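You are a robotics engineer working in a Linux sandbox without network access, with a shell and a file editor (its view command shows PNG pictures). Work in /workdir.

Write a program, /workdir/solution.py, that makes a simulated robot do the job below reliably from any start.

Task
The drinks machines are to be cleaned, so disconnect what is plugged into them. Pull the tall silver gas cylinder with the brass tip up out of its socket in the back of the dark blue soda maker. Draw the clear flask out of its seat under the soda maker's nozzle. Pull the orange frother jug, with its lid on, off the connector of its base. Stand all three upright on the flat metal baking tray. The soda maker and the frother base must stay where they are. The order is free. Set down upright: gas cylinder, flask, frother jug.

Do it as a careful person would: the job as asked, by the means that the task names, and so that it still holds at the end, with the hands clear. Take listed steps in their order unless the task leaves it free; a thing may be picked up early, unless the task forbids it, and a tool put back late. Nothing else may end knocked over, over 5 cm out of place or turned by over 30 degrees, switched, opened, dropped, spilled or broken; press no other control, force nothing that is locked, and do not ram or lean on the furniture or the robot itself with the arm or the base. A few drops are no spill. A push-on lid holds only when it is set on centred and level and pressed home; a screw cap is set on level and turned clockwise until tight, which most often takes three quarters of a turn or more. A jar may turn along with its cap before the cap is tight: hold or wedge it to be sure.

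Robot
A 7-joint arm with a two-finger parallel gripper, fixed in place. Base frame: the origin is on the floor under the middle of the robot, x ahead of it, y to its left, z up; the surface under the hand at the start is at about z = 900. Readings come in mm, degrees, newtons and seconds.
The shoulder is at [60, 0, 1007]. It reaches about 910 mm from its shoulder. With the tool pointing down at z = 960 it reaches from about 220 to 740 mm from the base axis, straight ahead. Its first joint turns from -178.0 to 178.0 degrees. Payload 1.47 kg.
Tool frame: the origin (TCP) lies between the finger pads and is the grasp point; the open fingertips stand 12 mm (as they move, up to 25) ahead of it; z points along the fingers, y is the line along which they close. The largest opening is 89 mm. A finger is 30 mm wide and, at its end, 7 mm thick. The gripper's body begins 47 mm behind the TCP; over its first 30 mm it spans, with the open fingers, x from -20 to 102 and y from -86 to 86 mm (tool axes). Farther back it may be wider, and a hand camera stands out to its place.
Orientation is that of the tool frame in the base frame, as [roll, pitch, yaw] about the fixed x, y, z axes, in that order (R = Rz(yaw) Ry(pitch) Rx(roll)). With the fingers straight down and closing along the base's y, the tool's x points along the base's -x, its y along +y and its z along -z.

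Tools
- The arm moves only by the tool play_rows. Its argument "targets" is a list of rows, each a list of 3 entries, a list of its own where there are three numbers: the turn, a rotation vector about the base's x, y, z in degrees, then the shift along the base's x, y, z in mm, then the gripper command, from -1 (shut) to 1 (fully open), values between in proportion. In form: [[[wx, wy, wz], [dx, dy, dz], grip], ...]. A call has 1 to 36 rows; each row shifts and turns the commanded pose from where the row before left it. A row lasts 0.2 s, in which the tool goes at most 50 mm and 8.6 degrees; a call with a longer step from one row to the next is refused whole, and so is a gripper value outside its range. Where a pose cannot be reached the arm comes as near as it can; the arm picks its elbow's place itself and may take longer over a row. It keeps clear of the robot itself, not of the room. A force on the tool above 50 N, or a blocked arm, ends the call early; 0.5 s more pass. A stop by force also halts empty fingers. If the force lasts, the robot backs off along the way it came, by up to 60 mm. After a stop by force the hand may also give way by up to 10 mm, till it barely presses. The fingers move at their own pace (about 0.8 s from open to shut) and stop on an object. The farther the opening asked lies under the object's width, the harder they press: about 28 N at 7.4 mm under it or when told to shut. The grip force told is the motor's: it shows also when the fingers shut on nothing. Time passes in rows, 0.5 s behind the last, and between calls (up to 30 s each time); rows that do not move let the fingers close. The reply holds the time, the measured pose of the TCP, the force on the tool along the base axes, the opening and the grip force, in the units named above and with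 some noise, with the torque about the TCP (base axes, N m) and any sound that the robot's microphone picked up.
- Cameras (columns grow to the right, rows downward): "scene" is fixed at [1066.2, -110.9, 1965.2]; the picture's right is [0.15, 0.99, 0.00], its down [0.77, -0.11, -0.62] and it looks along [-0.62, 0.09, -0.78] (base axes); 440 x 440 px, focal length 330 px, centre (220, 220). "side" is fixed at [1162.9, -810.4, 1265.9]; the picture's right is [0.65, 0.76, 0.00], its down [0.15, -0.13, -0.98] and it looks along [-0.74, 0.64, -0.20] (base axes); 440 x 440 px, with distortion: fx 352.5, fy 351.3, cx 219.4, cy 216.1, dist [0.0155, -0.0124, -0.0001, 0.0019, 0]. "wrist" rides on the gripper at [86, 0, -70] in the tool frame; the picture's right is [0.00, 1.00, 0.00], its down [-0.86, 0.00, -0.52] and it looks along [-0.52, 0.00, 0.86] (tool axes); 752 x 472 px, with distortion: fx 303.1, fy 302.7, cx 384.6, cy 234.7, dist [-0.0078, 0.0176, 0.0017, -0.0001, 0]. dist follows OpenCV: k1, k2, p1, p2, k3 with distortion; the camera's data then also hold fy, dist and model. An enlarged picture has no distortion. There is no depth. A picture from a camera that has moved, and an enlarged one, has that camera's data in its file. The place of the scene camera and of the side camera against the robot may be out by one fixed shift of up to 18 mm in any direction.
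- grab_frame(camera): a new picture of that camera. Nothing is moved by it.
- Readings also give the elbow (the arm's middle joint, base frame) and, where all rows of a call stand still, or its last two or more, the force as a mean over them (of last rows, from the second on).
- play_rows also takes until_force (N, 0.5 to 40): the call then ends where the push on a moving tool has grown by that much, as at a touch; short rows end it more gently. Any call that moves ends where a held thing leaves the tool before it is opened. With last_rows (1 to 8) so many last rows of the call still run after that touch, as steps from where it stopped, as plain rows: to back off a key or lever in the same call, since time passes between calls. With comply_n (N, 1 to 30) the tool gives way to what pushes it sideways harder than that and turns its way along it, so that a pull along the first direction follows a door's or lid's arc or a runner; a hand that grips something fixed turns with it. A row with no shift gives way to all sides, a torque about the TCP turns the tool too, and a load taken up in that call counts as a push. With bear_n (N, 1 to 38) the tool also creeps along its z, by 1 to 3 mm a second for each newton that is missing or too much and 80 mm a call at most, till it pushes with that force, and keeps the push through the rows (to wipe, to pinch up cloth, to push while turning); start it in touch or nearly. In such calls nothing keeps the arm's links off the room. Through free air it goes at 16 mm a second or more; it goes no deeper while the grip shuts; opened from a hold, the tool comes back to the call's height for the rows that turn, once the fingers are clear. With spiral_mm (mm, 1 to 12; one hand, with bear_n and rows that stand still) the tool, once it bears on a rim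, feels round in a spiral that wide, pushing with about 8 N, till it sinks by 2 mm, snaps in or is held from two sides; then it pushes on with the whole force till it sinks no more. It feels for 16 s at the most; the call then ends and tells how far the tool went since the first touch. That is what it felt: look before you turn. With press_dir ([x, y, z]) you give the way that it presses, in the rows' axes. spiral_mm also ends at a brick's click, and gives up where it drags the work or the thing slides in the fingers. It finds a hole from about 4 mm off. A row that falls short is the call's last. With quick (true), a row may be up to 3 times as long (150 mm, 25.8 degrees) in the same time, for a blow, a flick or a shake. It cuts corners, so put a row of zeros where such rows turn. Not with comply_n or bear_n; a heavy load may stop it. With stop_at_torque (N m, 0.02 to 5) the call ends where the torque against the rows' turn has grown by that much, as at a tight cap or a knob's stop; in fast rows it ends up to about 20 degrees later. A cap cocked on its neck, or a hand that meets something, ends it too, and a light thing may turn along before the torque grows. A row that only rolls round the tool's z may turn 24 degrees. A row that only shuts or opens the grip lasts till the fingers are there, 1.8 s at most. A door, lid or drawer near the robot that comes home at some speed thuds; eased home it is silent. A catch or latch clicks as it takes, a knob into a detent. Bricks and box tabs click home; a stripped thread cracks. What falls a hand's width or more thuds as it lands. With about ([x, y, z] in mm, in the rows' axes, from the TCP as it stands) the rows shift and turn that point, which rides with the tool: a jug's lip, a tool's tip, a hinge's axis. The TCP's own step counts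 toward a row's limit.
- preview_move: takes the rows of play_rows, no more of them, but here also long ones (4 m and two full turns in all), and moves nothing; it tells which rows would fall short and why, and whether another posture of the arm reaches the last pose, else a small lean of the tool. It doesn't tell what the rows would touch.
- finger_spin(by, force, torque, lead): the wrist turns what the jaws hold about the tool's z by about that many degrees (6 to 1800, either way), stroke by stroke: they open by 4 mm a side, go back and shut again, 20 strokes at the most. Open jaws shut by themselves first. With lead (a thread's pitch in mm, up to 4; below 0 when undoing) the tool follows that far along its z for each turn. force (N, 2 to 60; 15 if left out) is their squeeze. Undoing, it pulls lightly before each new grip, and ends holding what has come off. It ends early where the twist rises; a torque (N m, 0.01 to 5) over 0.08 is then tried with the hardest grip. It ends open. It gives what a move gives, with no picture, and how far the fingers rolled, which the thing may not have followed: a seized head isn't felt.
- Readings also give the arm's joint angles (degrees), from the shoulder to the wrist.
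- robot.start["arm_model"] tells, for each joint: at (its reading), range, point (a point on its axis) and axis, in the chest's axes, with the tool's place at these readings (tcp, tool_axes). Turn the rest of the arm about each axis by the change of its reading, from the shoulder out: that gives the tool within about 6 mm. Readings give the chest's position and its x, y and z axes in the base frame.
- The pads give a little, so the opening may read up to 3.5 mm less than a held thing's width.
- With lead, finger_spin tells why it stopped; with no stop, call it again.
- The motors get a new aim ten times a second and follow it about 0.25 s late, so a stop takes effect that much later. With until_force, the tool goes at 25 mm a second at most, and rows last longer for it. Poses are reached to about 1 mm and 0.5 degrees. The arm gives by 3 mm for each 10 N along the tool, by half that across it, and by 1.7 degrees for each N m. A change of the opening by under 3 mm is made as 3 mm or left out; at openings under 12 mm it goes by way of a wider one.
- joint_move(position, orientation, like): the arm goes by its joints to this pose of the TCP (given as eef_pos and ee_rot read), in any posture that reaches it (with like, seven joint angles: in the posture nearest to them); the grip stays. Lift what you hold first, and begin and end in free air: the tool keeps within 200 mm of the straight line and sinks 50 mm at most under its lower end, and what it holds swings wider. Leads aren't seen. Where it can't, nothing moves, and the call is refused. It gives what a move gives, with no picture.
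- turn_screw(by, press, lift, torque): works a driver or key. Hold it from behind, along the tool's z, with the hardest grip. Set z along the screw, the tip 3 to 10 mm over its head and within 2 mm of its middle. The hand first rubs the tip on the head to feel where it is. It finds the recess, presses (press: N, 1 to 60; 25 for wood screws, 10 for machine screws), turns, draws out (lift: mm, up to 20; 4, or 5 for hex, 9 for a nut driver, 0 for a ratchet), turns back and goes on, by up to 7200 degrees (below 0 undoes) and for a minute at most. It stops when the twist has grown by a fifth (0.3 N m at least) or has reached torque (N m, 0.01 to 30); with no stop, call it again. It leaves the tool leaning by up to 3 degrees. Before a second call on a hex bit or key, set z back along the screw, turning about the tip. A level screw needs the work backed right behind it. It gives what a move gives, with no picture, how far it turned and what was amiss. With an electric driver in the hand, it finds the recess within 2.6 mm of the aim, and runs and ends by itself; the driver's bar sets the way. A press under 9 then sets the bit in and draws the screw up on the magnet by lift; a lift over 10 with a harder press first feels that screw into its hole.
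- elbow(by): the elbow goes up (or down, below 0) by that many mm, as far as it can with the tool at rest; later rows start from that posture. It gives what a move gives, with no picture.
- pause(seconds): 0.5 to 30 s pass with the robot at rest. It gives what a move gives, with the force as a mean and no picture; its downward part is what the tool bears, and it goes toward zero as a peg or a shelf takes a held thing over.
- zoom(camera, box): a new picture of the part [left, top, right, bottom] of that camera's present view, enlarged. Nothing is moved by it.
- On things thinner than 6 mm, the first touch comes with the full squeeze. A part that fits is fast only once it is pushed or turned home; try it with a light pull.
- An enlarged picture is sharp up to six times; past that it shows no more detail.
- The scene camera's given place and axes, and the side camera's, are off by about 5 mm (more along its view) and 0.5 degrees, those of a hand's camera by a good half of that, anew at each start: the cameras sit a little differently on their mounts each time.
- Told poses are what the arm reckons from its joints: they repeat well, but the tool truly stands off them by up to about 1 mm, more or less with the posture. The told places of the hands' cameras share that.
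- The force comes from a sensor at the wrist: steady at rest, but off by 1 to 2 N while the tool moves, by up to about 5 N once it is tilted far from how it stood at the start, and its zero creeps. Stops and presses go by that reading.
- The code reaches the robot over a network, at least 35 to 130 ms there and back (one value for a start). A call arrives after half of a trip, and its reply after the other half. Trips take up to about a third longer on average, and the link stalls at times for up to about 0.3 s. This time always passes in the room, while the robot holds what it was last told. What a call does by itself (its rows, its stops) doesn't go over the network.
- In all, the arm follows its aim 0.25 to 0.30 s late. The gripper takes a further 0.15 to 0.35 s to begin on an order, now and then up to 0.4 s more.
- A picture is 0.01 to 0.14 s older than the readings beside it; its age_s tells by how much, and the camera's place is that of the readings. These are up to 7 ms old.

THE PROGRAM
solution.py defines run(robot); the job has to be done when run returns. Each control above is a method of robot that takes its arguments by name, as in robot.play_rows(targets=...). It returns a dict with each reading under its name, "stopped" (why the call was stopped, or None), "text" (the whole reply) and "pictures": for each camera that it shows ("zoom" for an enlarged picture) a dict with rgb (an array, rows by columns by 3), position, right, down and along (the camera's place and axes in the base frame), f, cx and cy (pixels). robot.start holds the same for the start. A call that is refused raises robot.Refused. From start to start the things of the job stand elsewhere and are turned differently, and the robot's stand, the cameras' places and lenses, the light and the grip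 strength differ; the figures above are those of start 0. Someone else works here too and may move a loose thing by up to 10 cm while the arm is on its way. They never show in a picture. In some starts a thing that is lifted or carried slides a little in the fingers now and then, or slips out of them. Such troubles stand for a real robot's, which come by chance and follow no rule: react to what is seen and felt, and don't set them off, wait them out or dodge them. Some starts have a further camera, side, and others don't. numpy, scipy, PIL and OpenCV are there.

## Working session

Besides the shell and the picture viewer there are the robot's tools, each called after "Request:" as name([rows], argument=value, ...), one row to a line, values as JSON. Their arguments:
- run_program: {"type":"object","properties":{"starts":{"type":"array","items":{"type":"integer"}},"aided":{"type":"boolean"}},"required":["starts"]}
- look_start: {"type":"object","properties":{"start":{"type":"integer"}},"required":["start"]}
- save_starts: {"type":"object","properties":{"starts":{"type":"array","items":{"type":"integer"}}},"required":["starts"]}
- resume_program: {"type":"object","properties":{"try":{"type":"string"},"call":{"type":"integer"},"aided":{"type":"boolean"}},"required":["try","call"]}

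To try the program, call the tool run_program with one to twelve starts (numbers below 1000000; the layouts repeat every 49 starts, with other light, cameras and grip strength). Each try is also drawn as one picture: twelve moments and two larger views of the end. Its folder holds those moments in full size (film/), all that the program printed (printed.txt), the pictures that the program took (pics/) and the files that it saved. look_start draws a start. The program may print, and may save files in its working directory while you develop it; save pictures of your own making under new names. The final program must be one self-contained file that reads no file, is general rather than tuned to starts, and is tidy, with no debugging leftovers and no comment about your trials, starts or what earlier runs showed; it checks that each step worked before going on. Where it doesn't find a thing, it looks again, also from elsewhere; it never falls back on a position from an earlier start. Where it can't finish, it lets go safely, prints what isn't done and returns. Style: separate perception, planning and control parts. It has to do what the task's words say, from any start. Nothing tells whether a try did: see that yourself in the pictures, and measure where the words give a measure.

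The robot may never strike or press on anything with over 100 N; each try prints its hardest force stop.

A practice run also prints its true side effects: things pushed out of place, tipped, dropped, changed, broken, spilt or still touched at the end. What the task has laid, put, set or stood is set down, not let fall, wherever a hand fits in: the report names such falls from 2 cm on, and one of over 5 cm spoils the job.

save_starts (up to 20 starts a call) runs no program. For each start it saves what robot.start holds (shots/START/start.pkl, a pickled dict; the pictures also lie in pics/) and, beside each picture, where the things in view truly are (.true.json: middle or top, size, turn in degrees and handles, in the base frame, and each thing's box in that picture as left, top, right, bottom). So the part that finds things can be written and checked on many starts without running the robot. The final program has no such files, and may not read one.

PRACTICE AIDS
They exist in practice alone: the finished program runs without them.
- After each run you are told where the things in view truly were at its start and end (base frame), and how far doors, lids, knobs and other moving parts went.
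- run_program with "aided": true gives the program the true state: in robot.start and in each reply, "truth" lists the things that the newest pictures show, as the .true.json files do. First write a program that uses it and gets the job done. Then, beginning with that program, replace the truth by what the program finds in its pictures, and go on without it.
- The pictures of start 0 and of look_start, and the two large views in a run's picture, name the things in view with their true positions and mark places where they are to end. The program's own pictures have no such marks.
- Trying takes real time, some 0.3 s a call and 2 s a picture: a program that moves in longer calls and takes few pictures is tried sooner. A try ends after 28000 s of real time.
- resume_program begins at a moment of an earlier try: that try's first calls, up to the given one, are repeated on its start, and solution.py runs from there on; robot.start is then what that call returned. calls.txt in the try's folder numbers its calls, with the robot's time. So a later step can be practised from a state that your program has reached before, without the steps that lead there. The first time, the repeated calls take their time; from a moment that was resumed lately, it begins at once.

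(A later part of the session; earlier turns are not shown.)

```bash
cd /workdir && wc -l dev/src/*.py && cat dev/src/a_head.py
```

```text
   140 dev/src/a_head.py
   435 dev/src/b_see.py
   781 dev/src/c_plan.py
   384 dev/src/d_ctl.py
   254 dev/src/old_plan.py
    13 dev/src/x_1.py
    78 dev/src/x_ctl.py
    66 dev/src/x_dev.py
    78 dev/src/x_grasp.py
    83 dev/src/x_log.py
    65 dev/src/x_survey.py
    11 dev/src/x_truth.py
  2388 total
"""Takes the gas cylinder, the flask and the frother jug off their machines and stands them on the baking tray.

The file has four parts: what the things look like, perception, planning and control.
Lengths are in mm, angles in degrees, forces in newtons, all in the robot's base frame.
"""
from collections import Counter, deque, namedtuple
from dataclasses import dataclass, replace
from functools import cache, cached_property
from itertools import islice, product

import cv2
import numpy as np
from scipy.spatial import ConvexHull
from scipy.spatial.transform import Rotation

TABLE = 900.0
UP = np.array([0.0, 0.0, 1.0])


def heading(deg):
    """Level unit vector(s) at an angle from the base's x."""
    angle = np.radians(deg)
    return np.stack([np.cos(angle), np.sin(angle), np.zeros_like(angle)], axis=-1)


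def bearing(vector):
    return np.degrees(np.arctan2(vector[..., 1], vector[..., 0]))


def wrapped(deg):
    return (deg + 180) % 360 - 180


def turn(vector_deg):
    return Rotation.from_rotvec(vector_deg, degrees=True).as_matrix()


def turn_between(a, b):
    """Rotation vector (base axes) that takes orientation a to b."""
    m = b @ np.swapaxes(a, -1, -2)
    axis = m[..., (2, 0, 1), (1, 2, 0)] - m[..., (1, 2, 0), (2, 0, 1)]
    sine = np.sqrt((axis * axis).sum(axis=-1, keepdims=True)) + 1e-12
    return axis / sine * np.degrees(np.arctan2(sine, np.einsum("...ii", m)[..., None] - 1))


# =============================================================================
# The things: solid parts in each thing's own frame (u ahead, v to its left, z up from its foot)
# =============================================================================

Box = namedtuple("Box", "u half_widths z corner bevel colour")
Round = namedtuple("Round", "u v profile colour")
Rod = namedtuple("Rod", "start end radius colour")

# A part without a colour is room to keep out of, not something to be seen.
SHAPES = {
    "soda maker": [
        Box((-163, 55), (62, 62), (0, 2), 0.5, 0.5, "black"),
        Box((-163, 55), (62, 62), (0, 20), 8, 7, "dark blue"),
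        Box((-83, -53), (36, 36), (20, 350), 7, 7, "wood"),
        Box((-52, 42), (40, 40), (272, 325), 10, 10, "dark blue"),
        Box((-52, 43), (40, 40), (266, 272), 1, 1, None),
        Round(0, 0, ((325, 15.5), (331, 15.5)), "white"),
        Round(0, 0, ((266, 24), (272, 24)), "black"),
        Rod((42, -25, 290), (67, -25, 290), 4.5, "metal"),
        Rod((42, 25, 290), (67, 25, 290), 4.5, "metal"),
        Rod((70, -22, 290), (70, 22, 290), 4.5, "metal"),
        Round(-123, 0, ((20, 38), (60, 38)), "dark blue")],
    "gas cylinder": [
        Round(0, 0, ((0, 30), (80, 30)), "metal"),
        Round(0, 0, ((80, 30), (200, 30)), "dark blue"),
        Round(0, 0, ((200, 30), (241, 30), (275, 12)), "metal"),
        Round(0, 0, ((275, 12), (285, 12)), "metal"),
        Round(0, 0, ((285, 11), (305, 11)), "brass")],
    "flask": [
        Round(0, 0, ((0, 36), (5, 40), (141, 40), (193, 21)), "clear"),
        Round(0, 0, ((193, 21), (215, 21)), "clear")],
    "frother jug": [
        Round(0, 0, ((0, 45.5), (124, 46)), "orange"),
        Round(0, 0, ((124, 42), (127, 42)), "smoked"),
        Round(0, 0, ((130, 10), (147, 10)), "black"),
        Rod((82, 0, 42), (82, 0, 102), 4.5, "black"),
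        Rod((46, 0, 108), (76, 0, 108), 4.5, "black"),
        Rod((46, 0, 36), (76, 0, 36), 4.5, "black")],
    "frother base": [
        Round(0, 0, ((0, 57), (19, 57), (23, 54)), "orange"),
        Round(0, 0, ((23, 52), (24, 52)), "black")],
    "tray": [
        Box((-135, 135), (195, 195), (16, 18), 20, 1, "hollow"),
        Box((-122, 122), (182, 182), (1.5, 2.5), 10, 0.5, "metal")],
    "citrus press": [
        Box((-113, 113), (62, 82), (11, 17), 33, 2, "green"),
        Round(-77, 0, ((20, 12), (330, 12)), "metal"),
        Box((-95, -32), (15, 15), (151, 172), 4, 4, "green"),
        Box((-99, 37), (27, 27), (330, 390), 10, 10, "green"),
        Round(15, 0, ((313, 8), (430, 8)), "metal"),
        Round(15, 0, ((287, 45), (313, 20)), "metal"),
        Round(15, 0, ((150, 35), (183, 54)), "metal"),
        Rod((-35, 25, 360), (-35, 50, 360), 7, "metal"),
        Rod((-36, 50, 360), (-60, 50, 535), 6, "metal"),
        Rod((-60, 50, 535), (-75, 50, 630), 12, "wood")]}

# Where a thing sits in its machine's frame.
SEATS = {"gas cylinder": (-123, 0, 20), "flask": (0, 0, 20), "frother jug": (0, 0, 24)}
TRAY_FLOOR, TRAY_HALF = 3.0, np.array([122.0, 182.0])


@dataclass(frozen=True)
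class Thing:
    name: str
    x: float
    y: float
    yaw: float = 0.0
    foot: float = TABLE
    seated: tuple = ()

    @property
    def origin(self):
        return np.array([self.x, self.y, self.foot])

    def place(self, local):
        """Points of the thing's own frame in the base frame."""
        return np.asarray(local, float) @ turn(UP * self.yaw).T + self.origin

    def local(self, points):
        return (points - self.origin) @ turn(UP * self.yaw)

    def members(self):
        """The thing itself and what sits in it."""
        return [replace(self, seated=())] + [self.member(name) for name in self.seated]

    def member(self, name):
        x, y, foot = self.place(SEATS[name])
        return Thing(name, x, y, self.yaw, foot)

    def moved(self, shift, spin=0.0):
        return replace(self, x=self.x + shift[0], y=self.y + shift[1], foot=self.foot + shift[2], yaw=self.yaw + spin)


def foot_radius(thing):
    return SHAPES[thing.name][0].profile[0][1]
```

```bash
cd /workdir && cat dev/src/d_ctl.py
```

```text
# =============================================================================
# Control
# =============================================================================

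FREE_PACE, LEG_PACE, FINE_PACE, TOUCH_PACE = 44.0, 18.0, 5.0, 3.5
BUMP = 6.0


class Setback(Exception):
    """A step didn't go as planned."""


class Driver:
    """The robot's readings and its plain motions."""

    FULL_OPENING, ELBOW_SHORTFALL = 89.0, 4.0

    def __init__(self, robot):
        self.robot, self.grip = robot, 1.0
        self._read(robot.start)

    def _read(self, reply):
        self.q, self.pos = np.array(reply["joint angles"]), np.array(reply["eef_pos"])
        self.rot = Rotation.from_euler("xyz", reply["ee_rot"], degrees=True).as_matrix()
        self.force, self.width = np.array(reply["ft_force"]), reply["gripper_width"]
        return reply.get("stopped")

    def _call(self, control, **arguments):
        try:
            return self._read(getattr(self.robot, control)(**arguments))
        except self.robot.Refused as refusal:
            raise Setback(refusal) from None

    def move(self, move, pace, guard=None):
        """Makes a straight move, eased in and out, or an elbow swing. Tells why it was stopped, if it was."""
        if move[6]:
            return self._call("elbow", by=float(move[6] + np.sign(move[6]) * self.ELBOW_SHORTFALL))
        count = max(2, int(np.ceil(1.35 * move_length(move * [1, 1, 1, 1.4, 1.4, 1.4, 1]) / pace)))
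        times = (np.arange(count) + 0.5) / count
        shares = np.minimum(1, 4 * np.minimum(times, 1 - times))
        for part in np.array_split(shares / shares.sum(), 1 + (count - 1) // 36):
            rows = [[(share * move[3:6]).tolist(), (share * move[:3]).tolist(), self.grip] for share in part]
            stopped = self._call("play_rows", targets=rows, **({"until_force": guard} if guard else {}))
            if stopped:
                return stopped
        return None

    def fingers(self, opening):
        self.grip = 2 * opening / self.FULL_OPENING - 1
        self._call("play_rows", targets=3 * [[[0, 0, 0], [0, 0, 0], self.grip]])

    def steady_force(self):
        self._call("pause", seconds=0.5)
        return self.force

    def picture(self, camera):
        return self.robot.grab_frame(camera=camera)["pictures"][camera]


@dataclass
class Load:
    """A thing in the hand: how it was grasped, what it came from, and the ways back there and away from there."""

    grasp: Work
    source: Thing
    way_off: list
    trail: list
    weight: float = 0.0
    carry: Plan = None

    @property
    def name(self):
        return self.grasp.thing.name

    def thing_at(self, pos, rot):
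        """The thing as it is held with the tool at this pose, if it hasn't slid."""
        turned = self.grasp.thing.moved(0 * UP, bearing(rot[:, 1]) - bearing(self.grasp.rot[:, 1]))
        return turned.moved(pos - following(self.grasp, self.grasp.thing, turned).pos)


class Job:
    """Takes one step after another, each chosen by what is known of the things at that moment."""

    BODIES = (Thing("tray", 0, 0), Thing("citrus press", 0, 0), Thing("soda maker", 0, 0, seated=("flask", "gas cylinder")),
              Thing("frother base", 0, 0, seated=("frother jug",)))
    STEPS, TRIES, LOOKS = 90, 8, 5

    def __init__(self, robot):
        self.driver, self.arm, self.rng = Driver(robot), Arm(robot.start), np.random.default_rng(0)
        self.tracker, self.planner = Tracker(), Planner(self.arm, self.rng)
        self.load, self.way_out, self.sought = None, [], list(self.BODIES)
        self.tries, self.looks, self.viewpoints, self.checked = Counter(), Counter(), [], False
        self.cameras = sorted(robot.start["pictures"])
        self.search([self.view(camera, robot.start["pictures"][camera]) for camera in self.cameras])

    def run(self):
        for _ in range(self.STEPS):
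            try:
                if not self.step():
                    break
            except Setback as setback:
                print(f"Setback: {setback}.")
        self.let_go_safely()
        left = [name for name in HOLDS if not self.is_done(name)]
        print(f"Not done: {', '.join(left)} not stood on the tray." if left else "All three things stand on the tray.")

    def step(self):
        """Does what comes next. False when nothing is left that can be done."""
        self.get_clear()
        due = [name for name in HOLDS if self.tracker.holder(name) and not self.is_done(name) and self.tries[name] < self.TRIES]
        due.sort(key=lambda name: (not self.on_tray(name), self.tries[name] // 2))
        if self.load:
            self.deliver()
        elif self.sought:
            self.look_around()
        elif "tray" not in self.tracker.things:
            return False
        elif due and not self.tracker.close_views["tray"] and self.looks["tray"] < self.LOOKS:
            self.make_sure("tray")
        elif due and (self.on_tray(due[0]) or not self.tracker.well_known(due[0])):
            self.make_sure(due[0])
        elif due:
            self.fetch(due[0])
        elif not self.checked:
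            self.checked = True
            self.inspect("tray")
        else:
            return False
        return True

    def on_tray(self, name):
        things = self.tracker.things
        return name in things and "tray" in things and floor_left(things["tray"], things[name]).min() > -3

    def is_done(self, name):
        """Whether a thing has been seen from close by standing on the tray."""
        return self.on_tray(name) and self.tracker.close_views[name] > 0

    def obstacles(self):
        return self.tracker.members(without="tray")

    def hand(self):
        return loaded_hand(self.load.grasp) if self.load else hand_spheres(max(self.driver.width, 20))

    # Looking

    def view(self, camera, picture=None):
        return View(camera, picture or self.driver.picture(camera), self.arm.bulk(self.driver.q, self.hand()))

    def search(self, views):
        self.sought = [thing for thing in self.sought if not self.tracker.find(thing, views)]
        self.take_in(views)

    def take_in(self, views):
        """Updates what is known from the views, and gives the names of the things that have been moved."""
        moved = [name for view in views for name in self.tracker.update(view)]
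        self.planner.blocks = surroundings(self.arm, self.tracker.things, self.sought)
        return moved

    def watch(self, cameras=("scene", "wrist")):
        return self.take_in([self.view(camera) for camera in cameras])

    def look_at(self, target, distances, blind=()):
        """Brings the hand camera to a new place from which it sees the target."""
        things, hand = self.obstacles(), self.hand()
        goals = self.planner.looks(target, distances, blind, things, hand, self.viewpoints[-2:])
        plan = self.planner.plan(self.driver.q, goals, things, hand)
        if not plan:
            raise Setback("no way to a place to look from")
        self.travel(plan)
        self.viewpoints.append(self.driver.pos + self.driver.rot @ CAMERA_PLACE)

    def inspect(self, name):
        middle = {"soda maker": (-55, 0, 200), "frother base": (0, 0, 70), "gas cylinder": (0, 0, 150)}.get(name, (0, 0, 60))
        thing = self.tracker.things[name]
        handle_behind = [thing.yaw] if "frother jug" in (name, *thing.seated) else []
        self.look_at(thing.place(middle), (290, 470), handle_behind)

    def make_sure(self, name):
        """Takes a close look at a thing or its machine; what several looks don't bear out is sought anew."""
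        self.looks[name] += 1
        if self.looks[name] % self.LOOKS:
            self.inspect(self.tracker.holder(name).name)
        else:
            self.tries[name] += 3
            self.sought.append(self.tracker.holder(name))

    def look_around(self):
        """Looks from another place for the things that are sought, and gives them up after some such looks."""
        self.looks["counter"] += 1
        if self.looks["counter"] > self.LOOKS:
            print(f"Not found: {', '.join(thing.name for thing in self.sought)}.")
            self.sought = []
        elif self.sought[0].name in SEATS:
            self.look_at(np.r_[self.sought[0].origin[:2], TABLE + 80], (380, 600))
        else:
            self.look_at(np.array([520, (-350, 350, 0)[self.looks["counter"] % 3], TABLE + 100]), (450, 750))
        self.search([self.view(camera) for camera in self.cameras])
        if not self.sought:
            self.looks["counter"] = 0

    # Moving

    def go(self, stop, pace, guard=None):
        """Moves to a stop, and checks that the hand got there and still has what it held."""
        driver = self.driver
        move = moves_through(driver.pos, driver.rot, [stop])[0]
        if self.load:
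            self.load.trail.append(Stop(driver.pos, driver.rot, -stop.rise))
        stopped = driver.move(move, pace, guard) if stop.rise or move_length(move) > 3 else None
        self.check_load()
        if stopped:
            raise Setback(stopped.split(";")[0])
        if move_length(move_between(driver.pos, driver.rot, stop.pos, stop.rot)) > 15:
            raise Setback("the arm fell short of a pose")

    def shifted(self, shift):
        return Stop(self.driver.pos + shift, self.driver.rot, 0)

    def travel(self, plan):
        """Follows a plan's way through free room, checking at each stop that the rest can still be made, and looks at its end."""
        while plan.way:
            if not self.planner.still_free(self.driver.q, plan, self.obstacles(), self.hand()):
                raise Setback("the planned way is no longer free")
            stop, plan = plan.way[0], plan._replace(way=plan.way[1:])
            self.go(stop, FREE_PACE)
        self.watch_still()

    def watch_still(self):
        moved = self.watch()
        if moved:
            raise Setback(f"the {moved[0]} has been moved")

    def go_in(self, stop, pace):
        """Makes a leg toward the work, and keeps its beginning as a stop of the way out."""
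        if move_length(move_between(self.driver.pos, self.driver.rot, stop.pos, stop.rot)) > 4:
            self.way_out.insert(0, self.shifted(0))
            self.go(stop, pace, BUMP)
            self.watch_still()

    def get_clear(self):
        """Leaves the work by its way out, and draws away from whatever is still too near."""
        while self.way_out:
            self.go(self.way_out.pop(0), LEG_PACE, BUMP)
        space = self.planner.free_space(self.obstacles(), self.hand())
        wanted = MARGIN - 5 + 2 * max((self.tracker.doubt(name) for name in ("citrus press", "soda maker") if name in self.tracker.things), default=10)
        if space.clearance(self.driver.q)[0] < min(wanted, 35):
            self.go(self.shifted(self.planner.escape(self.driver.q, space)), LEG_PACE, BUMP)

    # Taking and setting down

    def check_load(self):
        """Notes it when the fingers have shut on nothing: near its place the load is taken to be back there, else it is sought."""
        if not self.load or self.driver.width > 5:
            return
        load, self.load = self.load, None
        self.driver.fingers(load.grasp.opening)
        if np.linalg.norm((self.driver.pos - load.grasp.pos)[:2]) < 15:
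            self.tracker.relocate(load.source)
            self.way_out = list(load.way_off)
        else:
            self.sought.append(load.thing_at(self.driver.pos, self.driver.rot))
        raise Setback(f"the {load.name} slipped out of the fingers")

    def fetch(self, name):
        """Takes a thing off its place and brings it out into free room."""
        source, others = self.tracker.holder(name), [thing for thing in self.obstacles() if thing.name != name]
        self.tries[name] += 1
        self.looks[name], self.checked, self.planner.variety = 0, False, max(1, self.tries[name] - 1)
        plans = self.planner.transfer(self.driver.q, source if source.name == name else source.member(name), self.tracker.things["tray"], others)
        if not plans:
            raise Setback(f"no way found to bring the {name} to the tray")
        plan, carry = plans
        self.driver.fingers(plan.work.opening)
        self.travel(plan)
        for leg, pace in zip(plan.legs, (LEG_PACE, LEG_PACE, FINE_PACE)):
            now = self.tracker.holder(name)
            if np.linalg.norm(following(plan.work, source, now).pos - plan.work.pos) > 10 or abs(now.yaw - source.yaw) > 5:
                raise Setback(f"the {name} isn't where it was taken to be")
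            self.go_in(following(leg, source, now), pace)
        thing = now if now.name == name else now.member(name)
        self.grip(plan.work._replace(pos=self.driver.pos, rot=self.driver.rot, thing=thing))
        self.load.carry = carry
        self.draw_out([following(leg, source, now) for leg in plan.legs[LEGS_IN:]])

    def grip(self, grasp):
        name, unloaded = grasp.thing.name, self.driver.steady_force()
        self.driver.fingers(0)
        if not -7 < self.driver.width - grasp.hold.width < 5:
            self.driver.fingers(grasp.opening)
            self.tracker.relocate(self.tracker.holder(name))
            raise Setback(f"the fingers didn't close on the {name}")
        self.load, self.way_out = Load(grasp, self.tracker.holder(name), self.way_out, [], unloaded[2]), []
        self.tracker.take(name)

    def draw_out(self, legs):
        """Lifts the load off its seat and takes it out along the legs; what snags is put back."""
        load, expected = self.load, WEIGHTS[self.load.name]
        self.way_out = list(legs)
        try:
            self.go(self.way_out.pop(0), FINE_PACE, min(38, expected + 7 * self.tries[load.name]))
            load.weight -= self.driver.steady_force()[2]
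            if load.weight > 1.5 * expected + 3:
                raise Setback(f"more than the {load.name} hangs on the hand")
            if load.weight < 0.5 * expected:
                raise Setback(f"the {load.name} hasn't come off its seat")
            self.go(self.way_out.pop(0), LEG_PACE, BUMP)
            self.go(self.way_out.pop(0), LEG_PACE)
        except Setback:
            if self.load:
                self.put_back()
            raise

    def put_back(self):
        """Takes the load back the way it came and lets go of it there."""
        load, trail = self.load, self.load.trail[::-1]
        try:
            for stop in trail[:-1]:
                self.go(stop, LEG_PACE, BUMP)
        finally:
            if self.load:
                self.lower(self.driver.pos[2] - load.grasp.pos[2] + 5)
                self.release(load.way_off)
                self.tracker.relocate(load.source)

    def lower(self, depth):
        """Lowers the load, by `depth` at most, till what is under it bears its weight. Tells whether that happened."""
        driver, bottom = self.driver, self.driver.pos[2] - depth
        hanging, borne = driver.steady_force()[2], 0.0
        for _ in range(30):
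            if borne > min(self.load.weight, WEIGHTS[self.load.name]) + 1 or driver.pos[2] < bottom + 1:
                break
            if borne < 0.5 and not driver.move(shift_by(UP * (bottom - driver.pos[2])), TOUCH_PACE, 2.5):
                return False
            driver.move(shift_by(-0.8 * UP), TOUCH_PACE)
            borne = driver.steady_force()[2] - hanging
        return borne > 0.5

    def release(self, way_out):
        self.driver.fingers(self.load.grasp.opening)
        self.load, self.way_out = None, list(way_out)

    def deliver(self):
        """Carries the load to the tray and stands it there."""
        load, tray = self.load, self.tracker.things["tray"]
        plan, load.carry = load.carry, None
        self.tries[load.name] += 0.5 * (not plan)
        if self.tries[load.name] > self.TRIES + 3:
            return self.put_back()
        if not plan or not self.planner.still_free(self.driver.q, plan, self.obstacles(), self.hand()) or floor_left(tray, plan.work.thing).min() < 12:
            self.planner.variety = max(1, self.tries[load.name] - 1)
            plan = self.planner.carry(self.driver.q, load.grasp, tray, self.obstacles())
        if not plan:
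            raise Setback(f"no way found to bring the {load.name} to the tray")
        self.travel(plan)
        for leg in plan.legs[:LEGS_IN - 1]:
            self.go_in(leg, LEG_PACE)
        self.way_out.insert(0, self.shifted(0))
        touched = self.lower(self.driver.pos[2] - plan.work.pos[2] + 8)
        self.check_load()
        if not touched:
            raise Setback(f"the {load.name} didn't touch down on the tray's floor")
        self.watch_still()
        thing = replace(load.thing_at(self.driver.pos, self.driver.rot), foot=TABLE + TRAY_FLOOR)
        if floor_left(self.tracker.things["tray"], thing).min() < 3:
            raise Setback("the tray isn't where it was taken to be")
        lift = self.driver.pos - plan.work.pos
        self.release([leg._replace(pos=leg.pos + lift) for leg in plan.legs[LEGS_IN:]])
        self.tracker.put(thing, 7, 8)
        self.get_clear()
        self.watch()

    def let_go_safely(self):
        for _ in range(4):
            try:
                if self.load:
                    self.put_back()
                return self.get_clear()
            except Setback as setback:
                print(f"Setback: {setback}.")


def run(robot):
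    Job(robot).run()
```

```bash
cd /workdir && cat dev/src/b_see.py
```

```text
# =============================================================================
# Perception
# =============================================================================

def unit(vectors):
    return vectors / (np.linalg.norm(vectors, axis=-1, keepdims=True) + 1e-9)


def directions(step, elevations):
    """Unit vectors all round at each elevation: (elevations, azimuths, 3)."""
    return np.array([np.cos(e) * heading(np.arange(0, 360, step)) + np.sin(e) * UP for e in np.radians(elevations)])


def corners_of(part):
    """Points whose convex hull is the part."""
    ball = directions(22.5, (-90, -60, -30, 0, 30, 60, 90))
    if isinstance(part, Round):
        return np.vstack([(part.u, part.v, z) + radius * heading(np.arange(0, 360, 9)) for z, radius in part.profile])
    if isinstance(part, Rod):
        return np.vstack([end + part.radius * ball.reshape(-1, 3) for end in (part.start, part.end)])
    inset = np.array([1, -1])
    inner = [(u, side * (half - part.corner), z) for u, half in zip(part.u + inset * part.corner, part.half_widths)
             for side in inset for z in part.z + inset * part.bevel]
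    rounding = (part.bevel * ball + (part.corner - part.bevel) * ball[3]).reshape(-1, 3)
    return np.vstack([corner + rounding for corner in inner])


# Shades are log(red / green), log(blue / green) and log(green). Each colour runs from a pale to a deep shade,
# told as differences from the counter's, and has a spread.
COLOURS = {"dark blue": ((-0.11, 0.07, -0.45), (-0.28, 0.2, -0.9), 0.05),
           "wood": ((0.14, -0.12, -0.2), (0.29, -0.44, -0.45), 0.045),
           "orange": ((0.35, -0.08, -0.6), (0.66, -0.36, -0.9), 0.075),
           "green": ((-0.06, -0.11, 0.1), (-0.08, -0.2, -0.1), 0.035),
           "black": ((-0.03, 0.08, -1.0), (-0.05, 0.2, -1.8), 0.08)}
COUNTER_SHADE = (0.09, -0.27, 4.95)
COUNTER_POINTS = np.array(list(product(range(350, 800, 25), range(-800, 800, 25), [TABLE])))
EDGE_SLOPE = 6.0
SYMMETRY = {"tray": 180, "gas cylinder": 1, "flask": 1}

# Points on a thing's outline with their tangents, the share of the outline that they are, and points on its coloured faces.
Sight = namedtuple("Sight", "outline tangents share patches colours")
Match = namedtuple("Match", "thing rating share")


class Model:
    """Points spread over the edges and faces of a thing and what sits in it, in the thing's frame."""

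    BOUNDS = np.vstack([directions(22.5, (-45, 0, 45)).reshape(-1, 3), UP, -UP])
    SPACING, PATCH = 4.0, 150.0

    def __init__(self, name, seated):
        rng, edges, patches, self.bounds = np.random.default_rng(0), [], [], []
        for member in Thing(name, 0, 0, 0, 0, seated).members():
            for part in (part for part in SHAPES[member.name] if part.colour):
                corners = member.place(corners_of(part)).round(3)
                hull, index = ConvexHull(corners), len(self.bounds)
                normals, faces = hull.equations[:, :3], corners[hull.simplices]
                self.bounds.append((corners @ self.BOUNDS.T).max(axis=0) - 1.0 if part.colour != "hollow" else np.full(len(self.BOUNDS), -np.inf))
                face, k = np.nonzero(hull.neighbors > np.arange(len(faces))[:, None])
                a, b, other = faces[face, (k + 1) % 3], faces[face, (k + 2) % 3], hull.neighbors[face, k]
                bent = (normals[face] * normals[other]).sum(axis=1) < 0.9999
                i = self._spread(bent * np.linalg.norm(b - a, axis=1) / self.SPACING, rng)
                edges.append(np.column_stack([a[i] + (b - a)[i] * rng.random((len(i), 1)), unit(b - a)[i],
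                                              normals[face[i]], normals[other[i]], np.full(len(i), index)]))
                if part.colour in COLOURS:
                    areas = np.linalg.norm(np.cross(faces[:, 1] - faces[:, 0], faces[:, 2] - faces[:, 0]), axis=1) / 2
                    i = self._spread(areas / self.PATCH, rng)
                    points = (faces[i] * rng.dirichlet((1, 1, 1), len(i))[..., None]).sum(axis=1)
                    patches.append(np.column_stack([points, normals[i], np.full((len(i), 2), (list(COLOURS).index(part.colour), index))]))
        self.bounds = np.array(self.bounds)
        self.edges = rng.permutation(np.vstack(edges))
        self.patches = rng.permutation(np.vstack(patches + [np.zeros((0, 8))]))

    @staticmethod
    def _spread(counts, rng):
        return np.repeat(np.arange(len(counts)), (counts + rng.random(len(counts))).astype(int))

    def hides(self, eye, points, parts=None):
        """Which points lie behind a part other than their own, as seen from the eye."""
        at_eye, rate = self.BOUNDS @ eye, (points - eye) @ self.BOUNDS.T + 1e-9
        crossing = ((self.bounds - at_eye).astype(np.float32) / rate[:, None].astype(np.float32))
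        enter = np.where(rate[:, None] < 0, crossing, 0).max(axis=2)
        leave = np.where(rate[:, None] > 0, crossing, 1).min(axis=2)
        through = np.maximum(enter, 0) < np.minimum(leave, 1)
        if parts is not None:
            through[np.arange(len(points)), parts.astype(int)] = False
        return through.any(axis=1)

    def seen_from(self, eye, count):
        """Up to `count` points of the outline and of the coloured faces that the thing itself doesn't hide."""
        ways = eye - self.edges[:, :3]
        edges = self.edges[(ways * self.edges[:, 6:9]).sum(axis=1) * (ways * self.edges[:, 9:12]).sum(axis=1) < 0][:count]
        facing = (unit(eye - self.patches[:, :3]) * self.patches[:, 3:6]).sum(axis=1)
        patches = self.patches[facing > np.linspace(0.15, 1, 7)[np.arange(len(facing)) % 7] - 0.05][:count]
        return (rows[~self.hides(eye, rows[:, :3], rows[:, -1])] for rows in (edges, patches))


@cache
def model_of(name, seated):
    return Model(name, seated)


class View:
    """A picture with its camera's place, and the spheres of the robot that may stand in its way."""

    def __init__(self, camera, picture, robot_spheres):
        self.camera, self.robot_spheres = camera, robot_spheres
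        self.told_eye = np.array(picture["position"], float)
        self.told_axes = np.column_stack([picture[axis] for axis in ("right", "down", "along")])
        self.eye, self.axes = self.told_eye, self.told_axes
        self.focal = np.array([picture["f"], picture.get("fy", picture["f"])])
        self.centre = np.array([picture["cx"], picture["cy"]]) - 0.5
        rgb = np.ascontiguousarray(picture["rgb"], np.uint8)
        if "dist" in picture:
            lens = np.column_stack([np.diag([*self.focal, 1])[:, :2], [*self.centre, 1]])
            source = cv2.initUndistortRectifyMap(lens, np.array(picture["dist"], float), None, lens, rgb.shape[1::-1], cv2.CV_32FC2)[0]
            rgb = cv2.remap(rgb, source, None, cv2.INTER_LINEAR, borderMode=cv2.BORDER_REPLICATE)
        self.rgb, self.smooth = rgb, cv2.GaussianBlur(rgb.astype(np.float32), (0, 0), 0.7)
        self.size, self.maps = np.array(rgb.shape[1::-1]), {}

    def correct(self, error):
        """Moves the camera from its told place by a shift and a turn in its own axes."""
        self.eye, self.axes = self.told_eye + self.told_axes @ error[:3], self.told_axes @ turn(error[3:])

    def project(self, points):
        local = (points - self.eye) @ self.axes
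        return local[..., :2] / np.maximum(local[..., 2:], 1) * self.focal + self.centre

    def shows(self, points, others=()):
        """Which points lie in the picture, hidden neither by the robot nor by the other things."""
        pixels, ways = self.project(points), points - self.eye
        free = (np.abs((pixels + 0.5) / self.size - 0.5) < 0.475).all(axis=1) & (ways @ self.axes[:, 2] > 30)
        centres, radii = self.robot_spheres[:, :3] - self.eye, self.robot_spheres[:, 3]
        along = unit(ways) @ centres.T
        aside = (centres ** 2).sum(axis=1) - along ** 2
        free &= ~((aside < (radii + 3) ** 2) & (along > radii + 10) & (along < np.linalg.norm(ways, axis=1)[:, None])).any(axis=1)
        for other in others:
            free[free] = ~model_of(other.name, other.seated).hides(other.local(self.eye), other.local(points[free]))
        return free

    def sight(self, thing, others=(), count=400):
        """What this view would show of the thing, and what share that is of all that faces the camera."""
        edges, patches = model_of(thing.name, thing.seated).seen_from(thing.local(self.eye), count)
        on_edge, on_face = (self.shows(thing.place(rows[:, :3]), others) for rows in (edges, patches))
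        return Sight(edges[on_edge, :3], edges[on_edge, 3:6], on_edge.sum() / max(1, len(edges)),
                     patches[on_face, :3], patches[on_face, 6].astype(int))

    def across(self, thing, sight):
        """The pixels of an outline, and the unit directions across it."""
        pixels = self.project(thing.place(sight.outline))
        return pixels, unit(self.project(thing.place(sight.outline + sight.tangents)) - pixels) @ [[0, 1], [-1, 0]]

    def edges_near(self, thing, sight, window):
        """For each point of the outline the direction across it, how far along that an edge lies, and how clear it is."""
        pixels, normals = self.across(thing, sight)
        steps = np.arange(-2 * window - 1, 2 * window + 1.1, 0.5)
        profile = 0
        for aside in (-1.5, 0, 1.5):
            line = (pixels + aside * normals @ [[0, 1], [-1, 0]])[:, None] + steps[:, None] * normals[:, None]
            profile = profile + cv2.remap(self.smooth, line.astype(np.float32), None, cv2.INTER_LINEAR) / 3
        slope = np.linalg.norm(profile[:, 2:] - profile[:, :-2], axis=2)
        before, peak, after = slope[:, :-2], slope[:, 1:-1], slope[:, 2:]
        clear = peak ** 2 / (peak ** 2 + EDGE_SLOPE ** 2) * (peak >= np.maximum(before, after))
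        best = np.arange(len(pixels)), np.argmax(clear * np.sqrt(peak) * np.exp(-0.5 * (steps[2:-2] / window) ** 2), axis=1)
        offset = steps[2:-2][best[1]] + 0.25 * np.clip((after - before) / (2 * peak - before - after + 1e-6), -1, 1)[best]
        return normals, (pixels * normals).sum(axis=1) + offset, clear[best]

    def _evidence(self, blur):
        """Maps, blurred by about so many pixels, of how edges lie and of how well each colour fits."""
        level = int(np.clip(round(2 * np.log2(blur)), -1, 8))
        if level not in self.maps:
            sigma = 2 ** (level / 2)
            edges = cv2.GaussianBlur(self.edge_map, (0, 0), sigma) * np.hypot(1, 0.7 * sigma)
            colours = np.array([cv2.GaussianBlur(fit, (0, 0), sigma / 2) for fit in self.colour_maps])
            edges[[0, -1]] = edges[:, [0, -1]] = colours[:, [0, -1]] = colours[:, :, [0, -1]] = 0
            self.maps[level] = edges.reshape(-1, 2).T.copy(), colours.reshape(len(COLOURS), -1)
        return self.maps[level]

    @cached_property
    def edge_map(self):
        """Twice the angle of the picture's slope, as a vector that grows to length one at a clear edge."""
        dx, dy = (cv2.Sobel(self.smooth, cv2.CV_32F, *order, scale=1 / 8) for order in ((1, 0), (0, 1)))
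        xx, yy, xy = ((a * b).sum(axis=2) for a, b in ((dx, dx), (dy, dy), (dx, dy)))
        return np.dstack([xx - yy, 2 * xy]) / (xx + yy + EDGE_SLOPE ** 2)[..., None]

    @cached_property
    def colour_maps(self):
        """How well each pixel fits each colour, with the counter as the reference for the light."""
        red, green, blue = np.log(self.smooth + 12).transpose(2, 0, 1)
        shades = np.dstack([red - green, blue - green, green])
        columns, rows = self.project(COUNTER_POINTS[self.shows(COUNTER_POINTS)]).astype(int).T
        lit = self.smooth[rows, columns].max(axis=1, initial=0) < 245
        shades -= np.median(np.vstack([shades[rows, columns][lit]] + 20 * [COUNTER_SHADE]), axis=0)
        maps = []
        for pale, deep, spread in COLOURS.values():
            scale = np.float32([1, 1, 0.2]) / spread
            off, span = (shades - np.float32(pale)) * scale, np.float32(np.subtract(deep, pale)) * scale
            off -= np.clip(off @ span / (span @ span), 0, 1)[..., None] * span
            maps.append(np.exp(-0.5 * (off ** 2).sum(axis=2)))
        return maps

    def _pixel_index(self, points, shifts):
        """Where in the flattened picture the points fall for each shift; the dead border for those outside."""
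        x, y, depth = ((points - self.eye) @ self.axes).T.astype(np.float32)[:, None] + (shifts @ self.axes).T.astype(np.float32)[..., None]
        column, row = (np.clip(a / np.maximum(depth, 1) * f + c + 0.5, 0, size - 1).astype(np.int32)
                       for a, f, c, size in zip((x, y), self.focal.tolist(), self.centre.tolist(), self.size.tolist()))
        return row * int(self.size[0]) + column

    def rate(self, thing, sight, shifts, blur):
        """How well the picture bears out the thing at each shift, from 0 to 1, looking about `blur` mm around."""
        edges, colours = self._evidence(blur * self.focal[0] / np.linalg.norm(thing.place(sight.outline) - self.eye, axis=1).mean())
        x, y = self.across(thing, sight)[1].T.astype(np.float32)
        index = self._pixel_index(thing.place(sight.outline), shifts)
        rating = np.clip(edges[0, index] * (x * x - y * y) + edges[1, index] * (2 * x * y), -0.5, 1).mean(axis=1)
        if len(sight.patches) < 8:
            return rating
        return (rating + colours[sight.colours, self._pixel_index(thing.place(sight.patches), shifts)].mean(axis=1)) / 2

    def best_near(self, thing, others, reach, swing, step):
        """The best of the places within `reach` mm and `swing` degrees, tried in steps of `step` mm."""
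        sight = self.sight(thing, others, 100 if step > 10 else 200)
        if sight.share < 0.2:
            return Match(thing, 0.0, sight.share)
        line = step * np.arange(-(reach // step), reach // step + 1)
        shifts = np.array(list(product(line, line, [0])))
        spins = np.linspace(-swing, swing, 1 + 2 * int(swing / (0.5 * step)))
        ratings = np.array([self.rate(thing.moved(0 * UP, spin), sight, shifts, step / 2) for spin in spins])
        i, k = np.unravel_index(np.argmax(ratings), ratings.shape)
        return Match(thing.moved(shifts[k], spins[i]), float(ratings[i, k]), sight.share)

    def match(self, thing, others, reach, swing):
        """The place near the thing's own at which the picture shows it best, found from coarse to fine."""
        for step in (16, 6, 2):
            if reach >= step or step == 2:
                found = self.best_near(thing, others, reach, swing, step)
                thing, reach, swing = found.thing, min(reach, 1.2 * step), min(swing, 0.8 * step)
        return found

    def candidates(self, thing, count=5):
        """The likeliest places of a loose thing round where it was lost, or of another anywhere within the arm's reach."""
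        centres = product((350, 570, 790), range(-770, 800, 220))
        if thing.name in SEATS:
            centres = product((thing.x - 110, thing.x + 110), (thing.y - 110, thing.y + 110))
        found = [self.best_near(replace(thing, x=x, y=y, yaw=yaw, foot=TABLE), (), 100, 10, 20)
                 for x, y in centres for yaw in range(0, SYMMETRY.get(thing.name, 360), 30)]
        found.sort(key=lambda match: -match.rating * match.share ** 0.3)
        return [self.match(match.thing, (), 24, 15) for match in found[:count]]

    def handle(self, frother, others):
        """The frother turned so that its jug's handle fits the picture best, rated by the handle alone."""
        found = []
        for yaw in range(0, 360, 5):
            turned = replace(frother, yaw=yaw)
            whole = self.sight(turned, others, 600)
            on_edge, on_face = (points[:, 0] > 60 for points in (whole.outline, whole.patches))
            if on_edge.sum() > 20:
                sight = Sight(whole.outline[on_edge], whole.tangents[on_edge], 1.0, whole.patches[on_face], whole.colours[on_face])
                found.append(Match(turned, float(self.rate(turned, sight, np.zeros((1, 3)), 1.5)[0]), 1.0))
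        return max(found, key=lambda match: match.rating, default=Match(frother, 0.0, 0.0))


def overlap(thing, other):
    """Whether a round thing would stand on the other's foot."""
    corners = corners_of(SHAPES[other.name][0])[:, :2].astype(np.float32)
    middle = other.local(thing.origin)[:2].tolist()
    return cv2.pointPolygonTest(cv2.convexHull(corners), middle, True) > 10 - foot_radius(thing)


class Estimate:
    """Where the things stand and how the cameras are off, with the joint uncertainty of it all (a Kalman filter)."""

    CAMERA_DOUBT = {"scene": (12, 0.5), "side": (12, 0.5), "wrist": (2.5, 0.3)}
    INDEPENDENT = 12

    def __init__(self):
        self.things, self.errors = {}, {camera: np.zeros(6) for camera in self.CAMERA_DOUBT}
        self.slots = {camera: 6 * i + np.arange(6) for i, camera in enumerate(self.errors)}
        self.slots.update({name: 18 + 3 * i + np.arange(3) for i, name in enumerate(SHAPES)})
        self.covariance = np.diag(np.r_[np.repeat(list(self.CAMERA_DOUBT.values()), 3), np.ones(3 * len(SHAPES))] ** 2)

    def put(self, thing, doubt, yaw_doubt):
        """Takes a thing to be at a new place, known to within these doubts."""
        self.things[thing.name], slot = thing, self.slots[thing.name]
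        self.covariance[slot], self.covariance[:, slot] = 0, 0
        self.covariance[slot, slot] = np.square([doubt, doubt, yaw_doubt])

    def others(self, name):
        return [thing for thing in self.things.values() if thing.name != name]

    def doubt(self, name):
        """The spread of a thing's place in mm, a degree counting as 1.5."""
        slot = self.slots[name]
        return np.sqrt(self.covariance[slot, slot] @ [1, 1, 1.5 ** 2])

    def mismatch(self, view, name):
        """How far, in mm, a thing may seem to be from its place in a view."""
        variance = self.covariance[self.slots[view.camera], self.slots[view.camera]]
        per_degree = np.radians(np.linalg.norm(self.things[name].origin - view.eye))
        return np.clip(4 + 2.5 * np.sqrt(self.doubt(name) ** 2 + variance[:3].sum() + per_degree ** 2 * variance[3:].sum()), 6, 48)

    def _placed(self, view, name, step):
        view.correct(self.errors[view.camera] + step[self.slots[view.camera]])
        x, y, yaw = step[self.slots[name]]
        return self.things[name].moved((x, y, 0), yaw)

    def fuse(self, view, shown):
        """Fits the outlines of things to the edges of a view, beginning where it seems to show them."""
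        camera = self.slots[view.camera]
        self.covariance[camera, camera] += np.repeat(self.CAMERA_DOUBT[view.camera], 3) ** 2 / 40
        prior, step = np.linalg.inv(self.covariance), np.zeros(len(self.covariance))
        for window in (4, 3, 2, 1.5, 1.5):
            sights = {thing.name: view.sight(thing, self.others(thing.name)) for thing in shown}
            edges = {thing.name: view.edges_near(thing, sights[thing.name], window) for thing in shown if len(sights[thing.name].outline)}
            for repeat in range(4):
                information, pull = prior.copy(), np.zeros(len(step))
                for name, (normals, places, clear) in edges.items():
                    used = np.r_[camera, self.slots[name]]
                    trials = step + 0.1 * np.vstack([np.eye(len(step))[used], 0 * step])
                    fits = np.array([(view.project(self._placed(view, name, trial).place(sights[name].outline)) * normals).sum(axis=1) for trial in trials])
                    slopes, miss = (fits[:-1] - fits[-1]) / 0.1, places - fits[-1]
                    scale = view.focal[0] / np.linalg.norm(self.things[name].place(sights[name].outline) - view.eye, axis=1)
                    noise = 0.5 ** 2 + (0.6 * scale) ** 2
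                    trust = 1 / (1 + miss ** 2 / (noise + (window / 3) ** 2)) if step.any() else 1
                    weighted = slopes * clear * trust / noise * self.INDEPENDENT * sights[name].share / len(miss)
                    information[np.ix_(used, used)] += weighted @ slopes.T
                    pull[used] += weighted @ (miss + step[used] @ slopes)
                step = np.linalg.solve(information, pull)
            shown = [self._placed(view, thing.name, step) for thing in shown]
        self.things = {name: self._placed(view, name, step) for name in self.things}
        self.errors = {camera: error + step[self.slots[camera]] for camera, error in self.errors.items()}
        self.covariance = np.linalg.inv(information)


class Tracker(Estimate):
    """Finds the things in views, follows them, and notices when one has been moved."""

    FAIR, GOOD, PLAIN_HANDLE = 0.3, 0.42, 0.55
    CLOSE = 600.0

    def __init__(self):
        super().__init__()
        self.close_views, self.handle_rating = Counter(), 0.0

    def members(self, without=None):
        return [member for thing in self.things.values() for member in thing.members() if member.name != without]

    def holder(self, name):
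        """The machine that a thing sits in, or else the thing itself; None if its place isn't known."""
        return next((thing for thing in self.things.values() if name in (thing.name, *thing.seated)), None)

    def take(self, name):
        """Notes that a thing has left its place."""
        holder = self.holder(name)
        self.close_views[name] = 0
        if holder.name == name:
            del self.things[name]
        else:
            self.things[holder.name] = replace(holder, seated=tuple(other for other in holder.seated if other != name))

    def relocate(self, thing):
        """Notes that a thing is at a place that is only roughly known, with all that stands on it."""
        before = self.things.get(thing.name)
        if before and thing.name == "tray":
            for rider in self.others("tray"):
                if rider.name in SEATS and (np.abs(before.local(rider.origin)[:2]) < TRAY_HALF).all():
                    self.put(rider.moved(thing.place(before.local(rider.origin)) - rider.origin, thing.yaw - before.yaw), 10, 5)
        if "frother jug" in (thing.name, *thing.seated):
            self.handle_rating = 0.0
        self.put(thing, 25, 8)
        self.close_views[thing.name] = 0

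    def well_known(self, name):
        """Whether a thing has been seen well enough to put the fingers round it."""
        holder = self.holder(name)
        return self.close_views[holder.name] >= 2 and (name != "frother jug" or self.handle_rating > self.PLAIN_HANDLE)

    def find(self, thing, views):
        """Looks for a thing in the views; the free place that they bear out best is taken."""
        others = self.others(thing.name)
        for view in views:
            view.correct(self.errors[view.camera])

        def support(place):
            matches = [view.match(place, others, 36, 5) for view in views]
            return sum(match.share ** 2 * max(match.rating - self.FAIR, -0.05) for match in matches if match.share > 0.2)

        places = [match.thing for view in views for match in view.candidates(thing) if match.rating > self.FAIR]
        if thing.name in SEATS:
            places = [place for place in places if not any(other.name != "tray" and overlap(place, other) for other in others)]
        votes = [support(place) for place in places]
        if not places or max(votes) < 0.1:
            return False
        self.relocate(places[np.argmax(votes)])
        return True

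    def _turn_handle(self, view, thing):
        """The frother with its handle where this view shows it, unless another view has shown it better."""
        found = view.handle(thing, self.others(thing.name))
        if found.rating > max(self.handle_rating, self.GOOD):
            self.handle_rating = found.rating
            if abs(wrapped(found.thing.yaw - thing.yaw)) > 6:
                self.put(found.thing, 4, 5)
                return found.thing
        return thing

    def _locate(self, view, name):
        """The best match of a thing near its place, or farther off where that is much better; and whether it is the latter."""
        thing, others, reach = self.things[name], self.others(name), self.mismatch(view, name)
        near = view.match(thing, others, reach, min(reach / 3, 10))
        if name != "flask" and near.share > 0.3:
            wide = view.match(thing, others, 130, 24)
            if wide.share > 0.5 and wide.rating > max(self.GOOD, 1.35 * near.rating):
                return wide, True
        return near, False

    def update(self, view):
        """Takes in a view, and gives the names of the things that it shows to have been moved."""
        view.correct(self.errors[view.camera])
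        moved, shown = [], []
        for name, thing in list(self.things.items()):
            if (name == "frother base" and not thing.seated) or (name == "flask" and view.camera != "wrist"):
                continue
            (place, rating, share), elsewhere = self._locate(view, name)
            if elsewhere:
                moved.append(name)
                self.relocate(place)
            if view.camera == "wrist" and share > 0.5 and np.linalg.norm(view.eye - place.origin) < self.CLOSE:
                self.close_views[name] = self.close_views[name] + (rating > self.GOOD - 0.02) if rating > self.FAIR else 0
                if rating > self.FAIR and "frother jug" in (name, *place.seated):
                    place = self._turn_handle(view, place)
            if share > 0.3 and rating > self.FAIR:
                shown.append(place)
        if shown:
            self.fuse(view, shown)
        return moved
```

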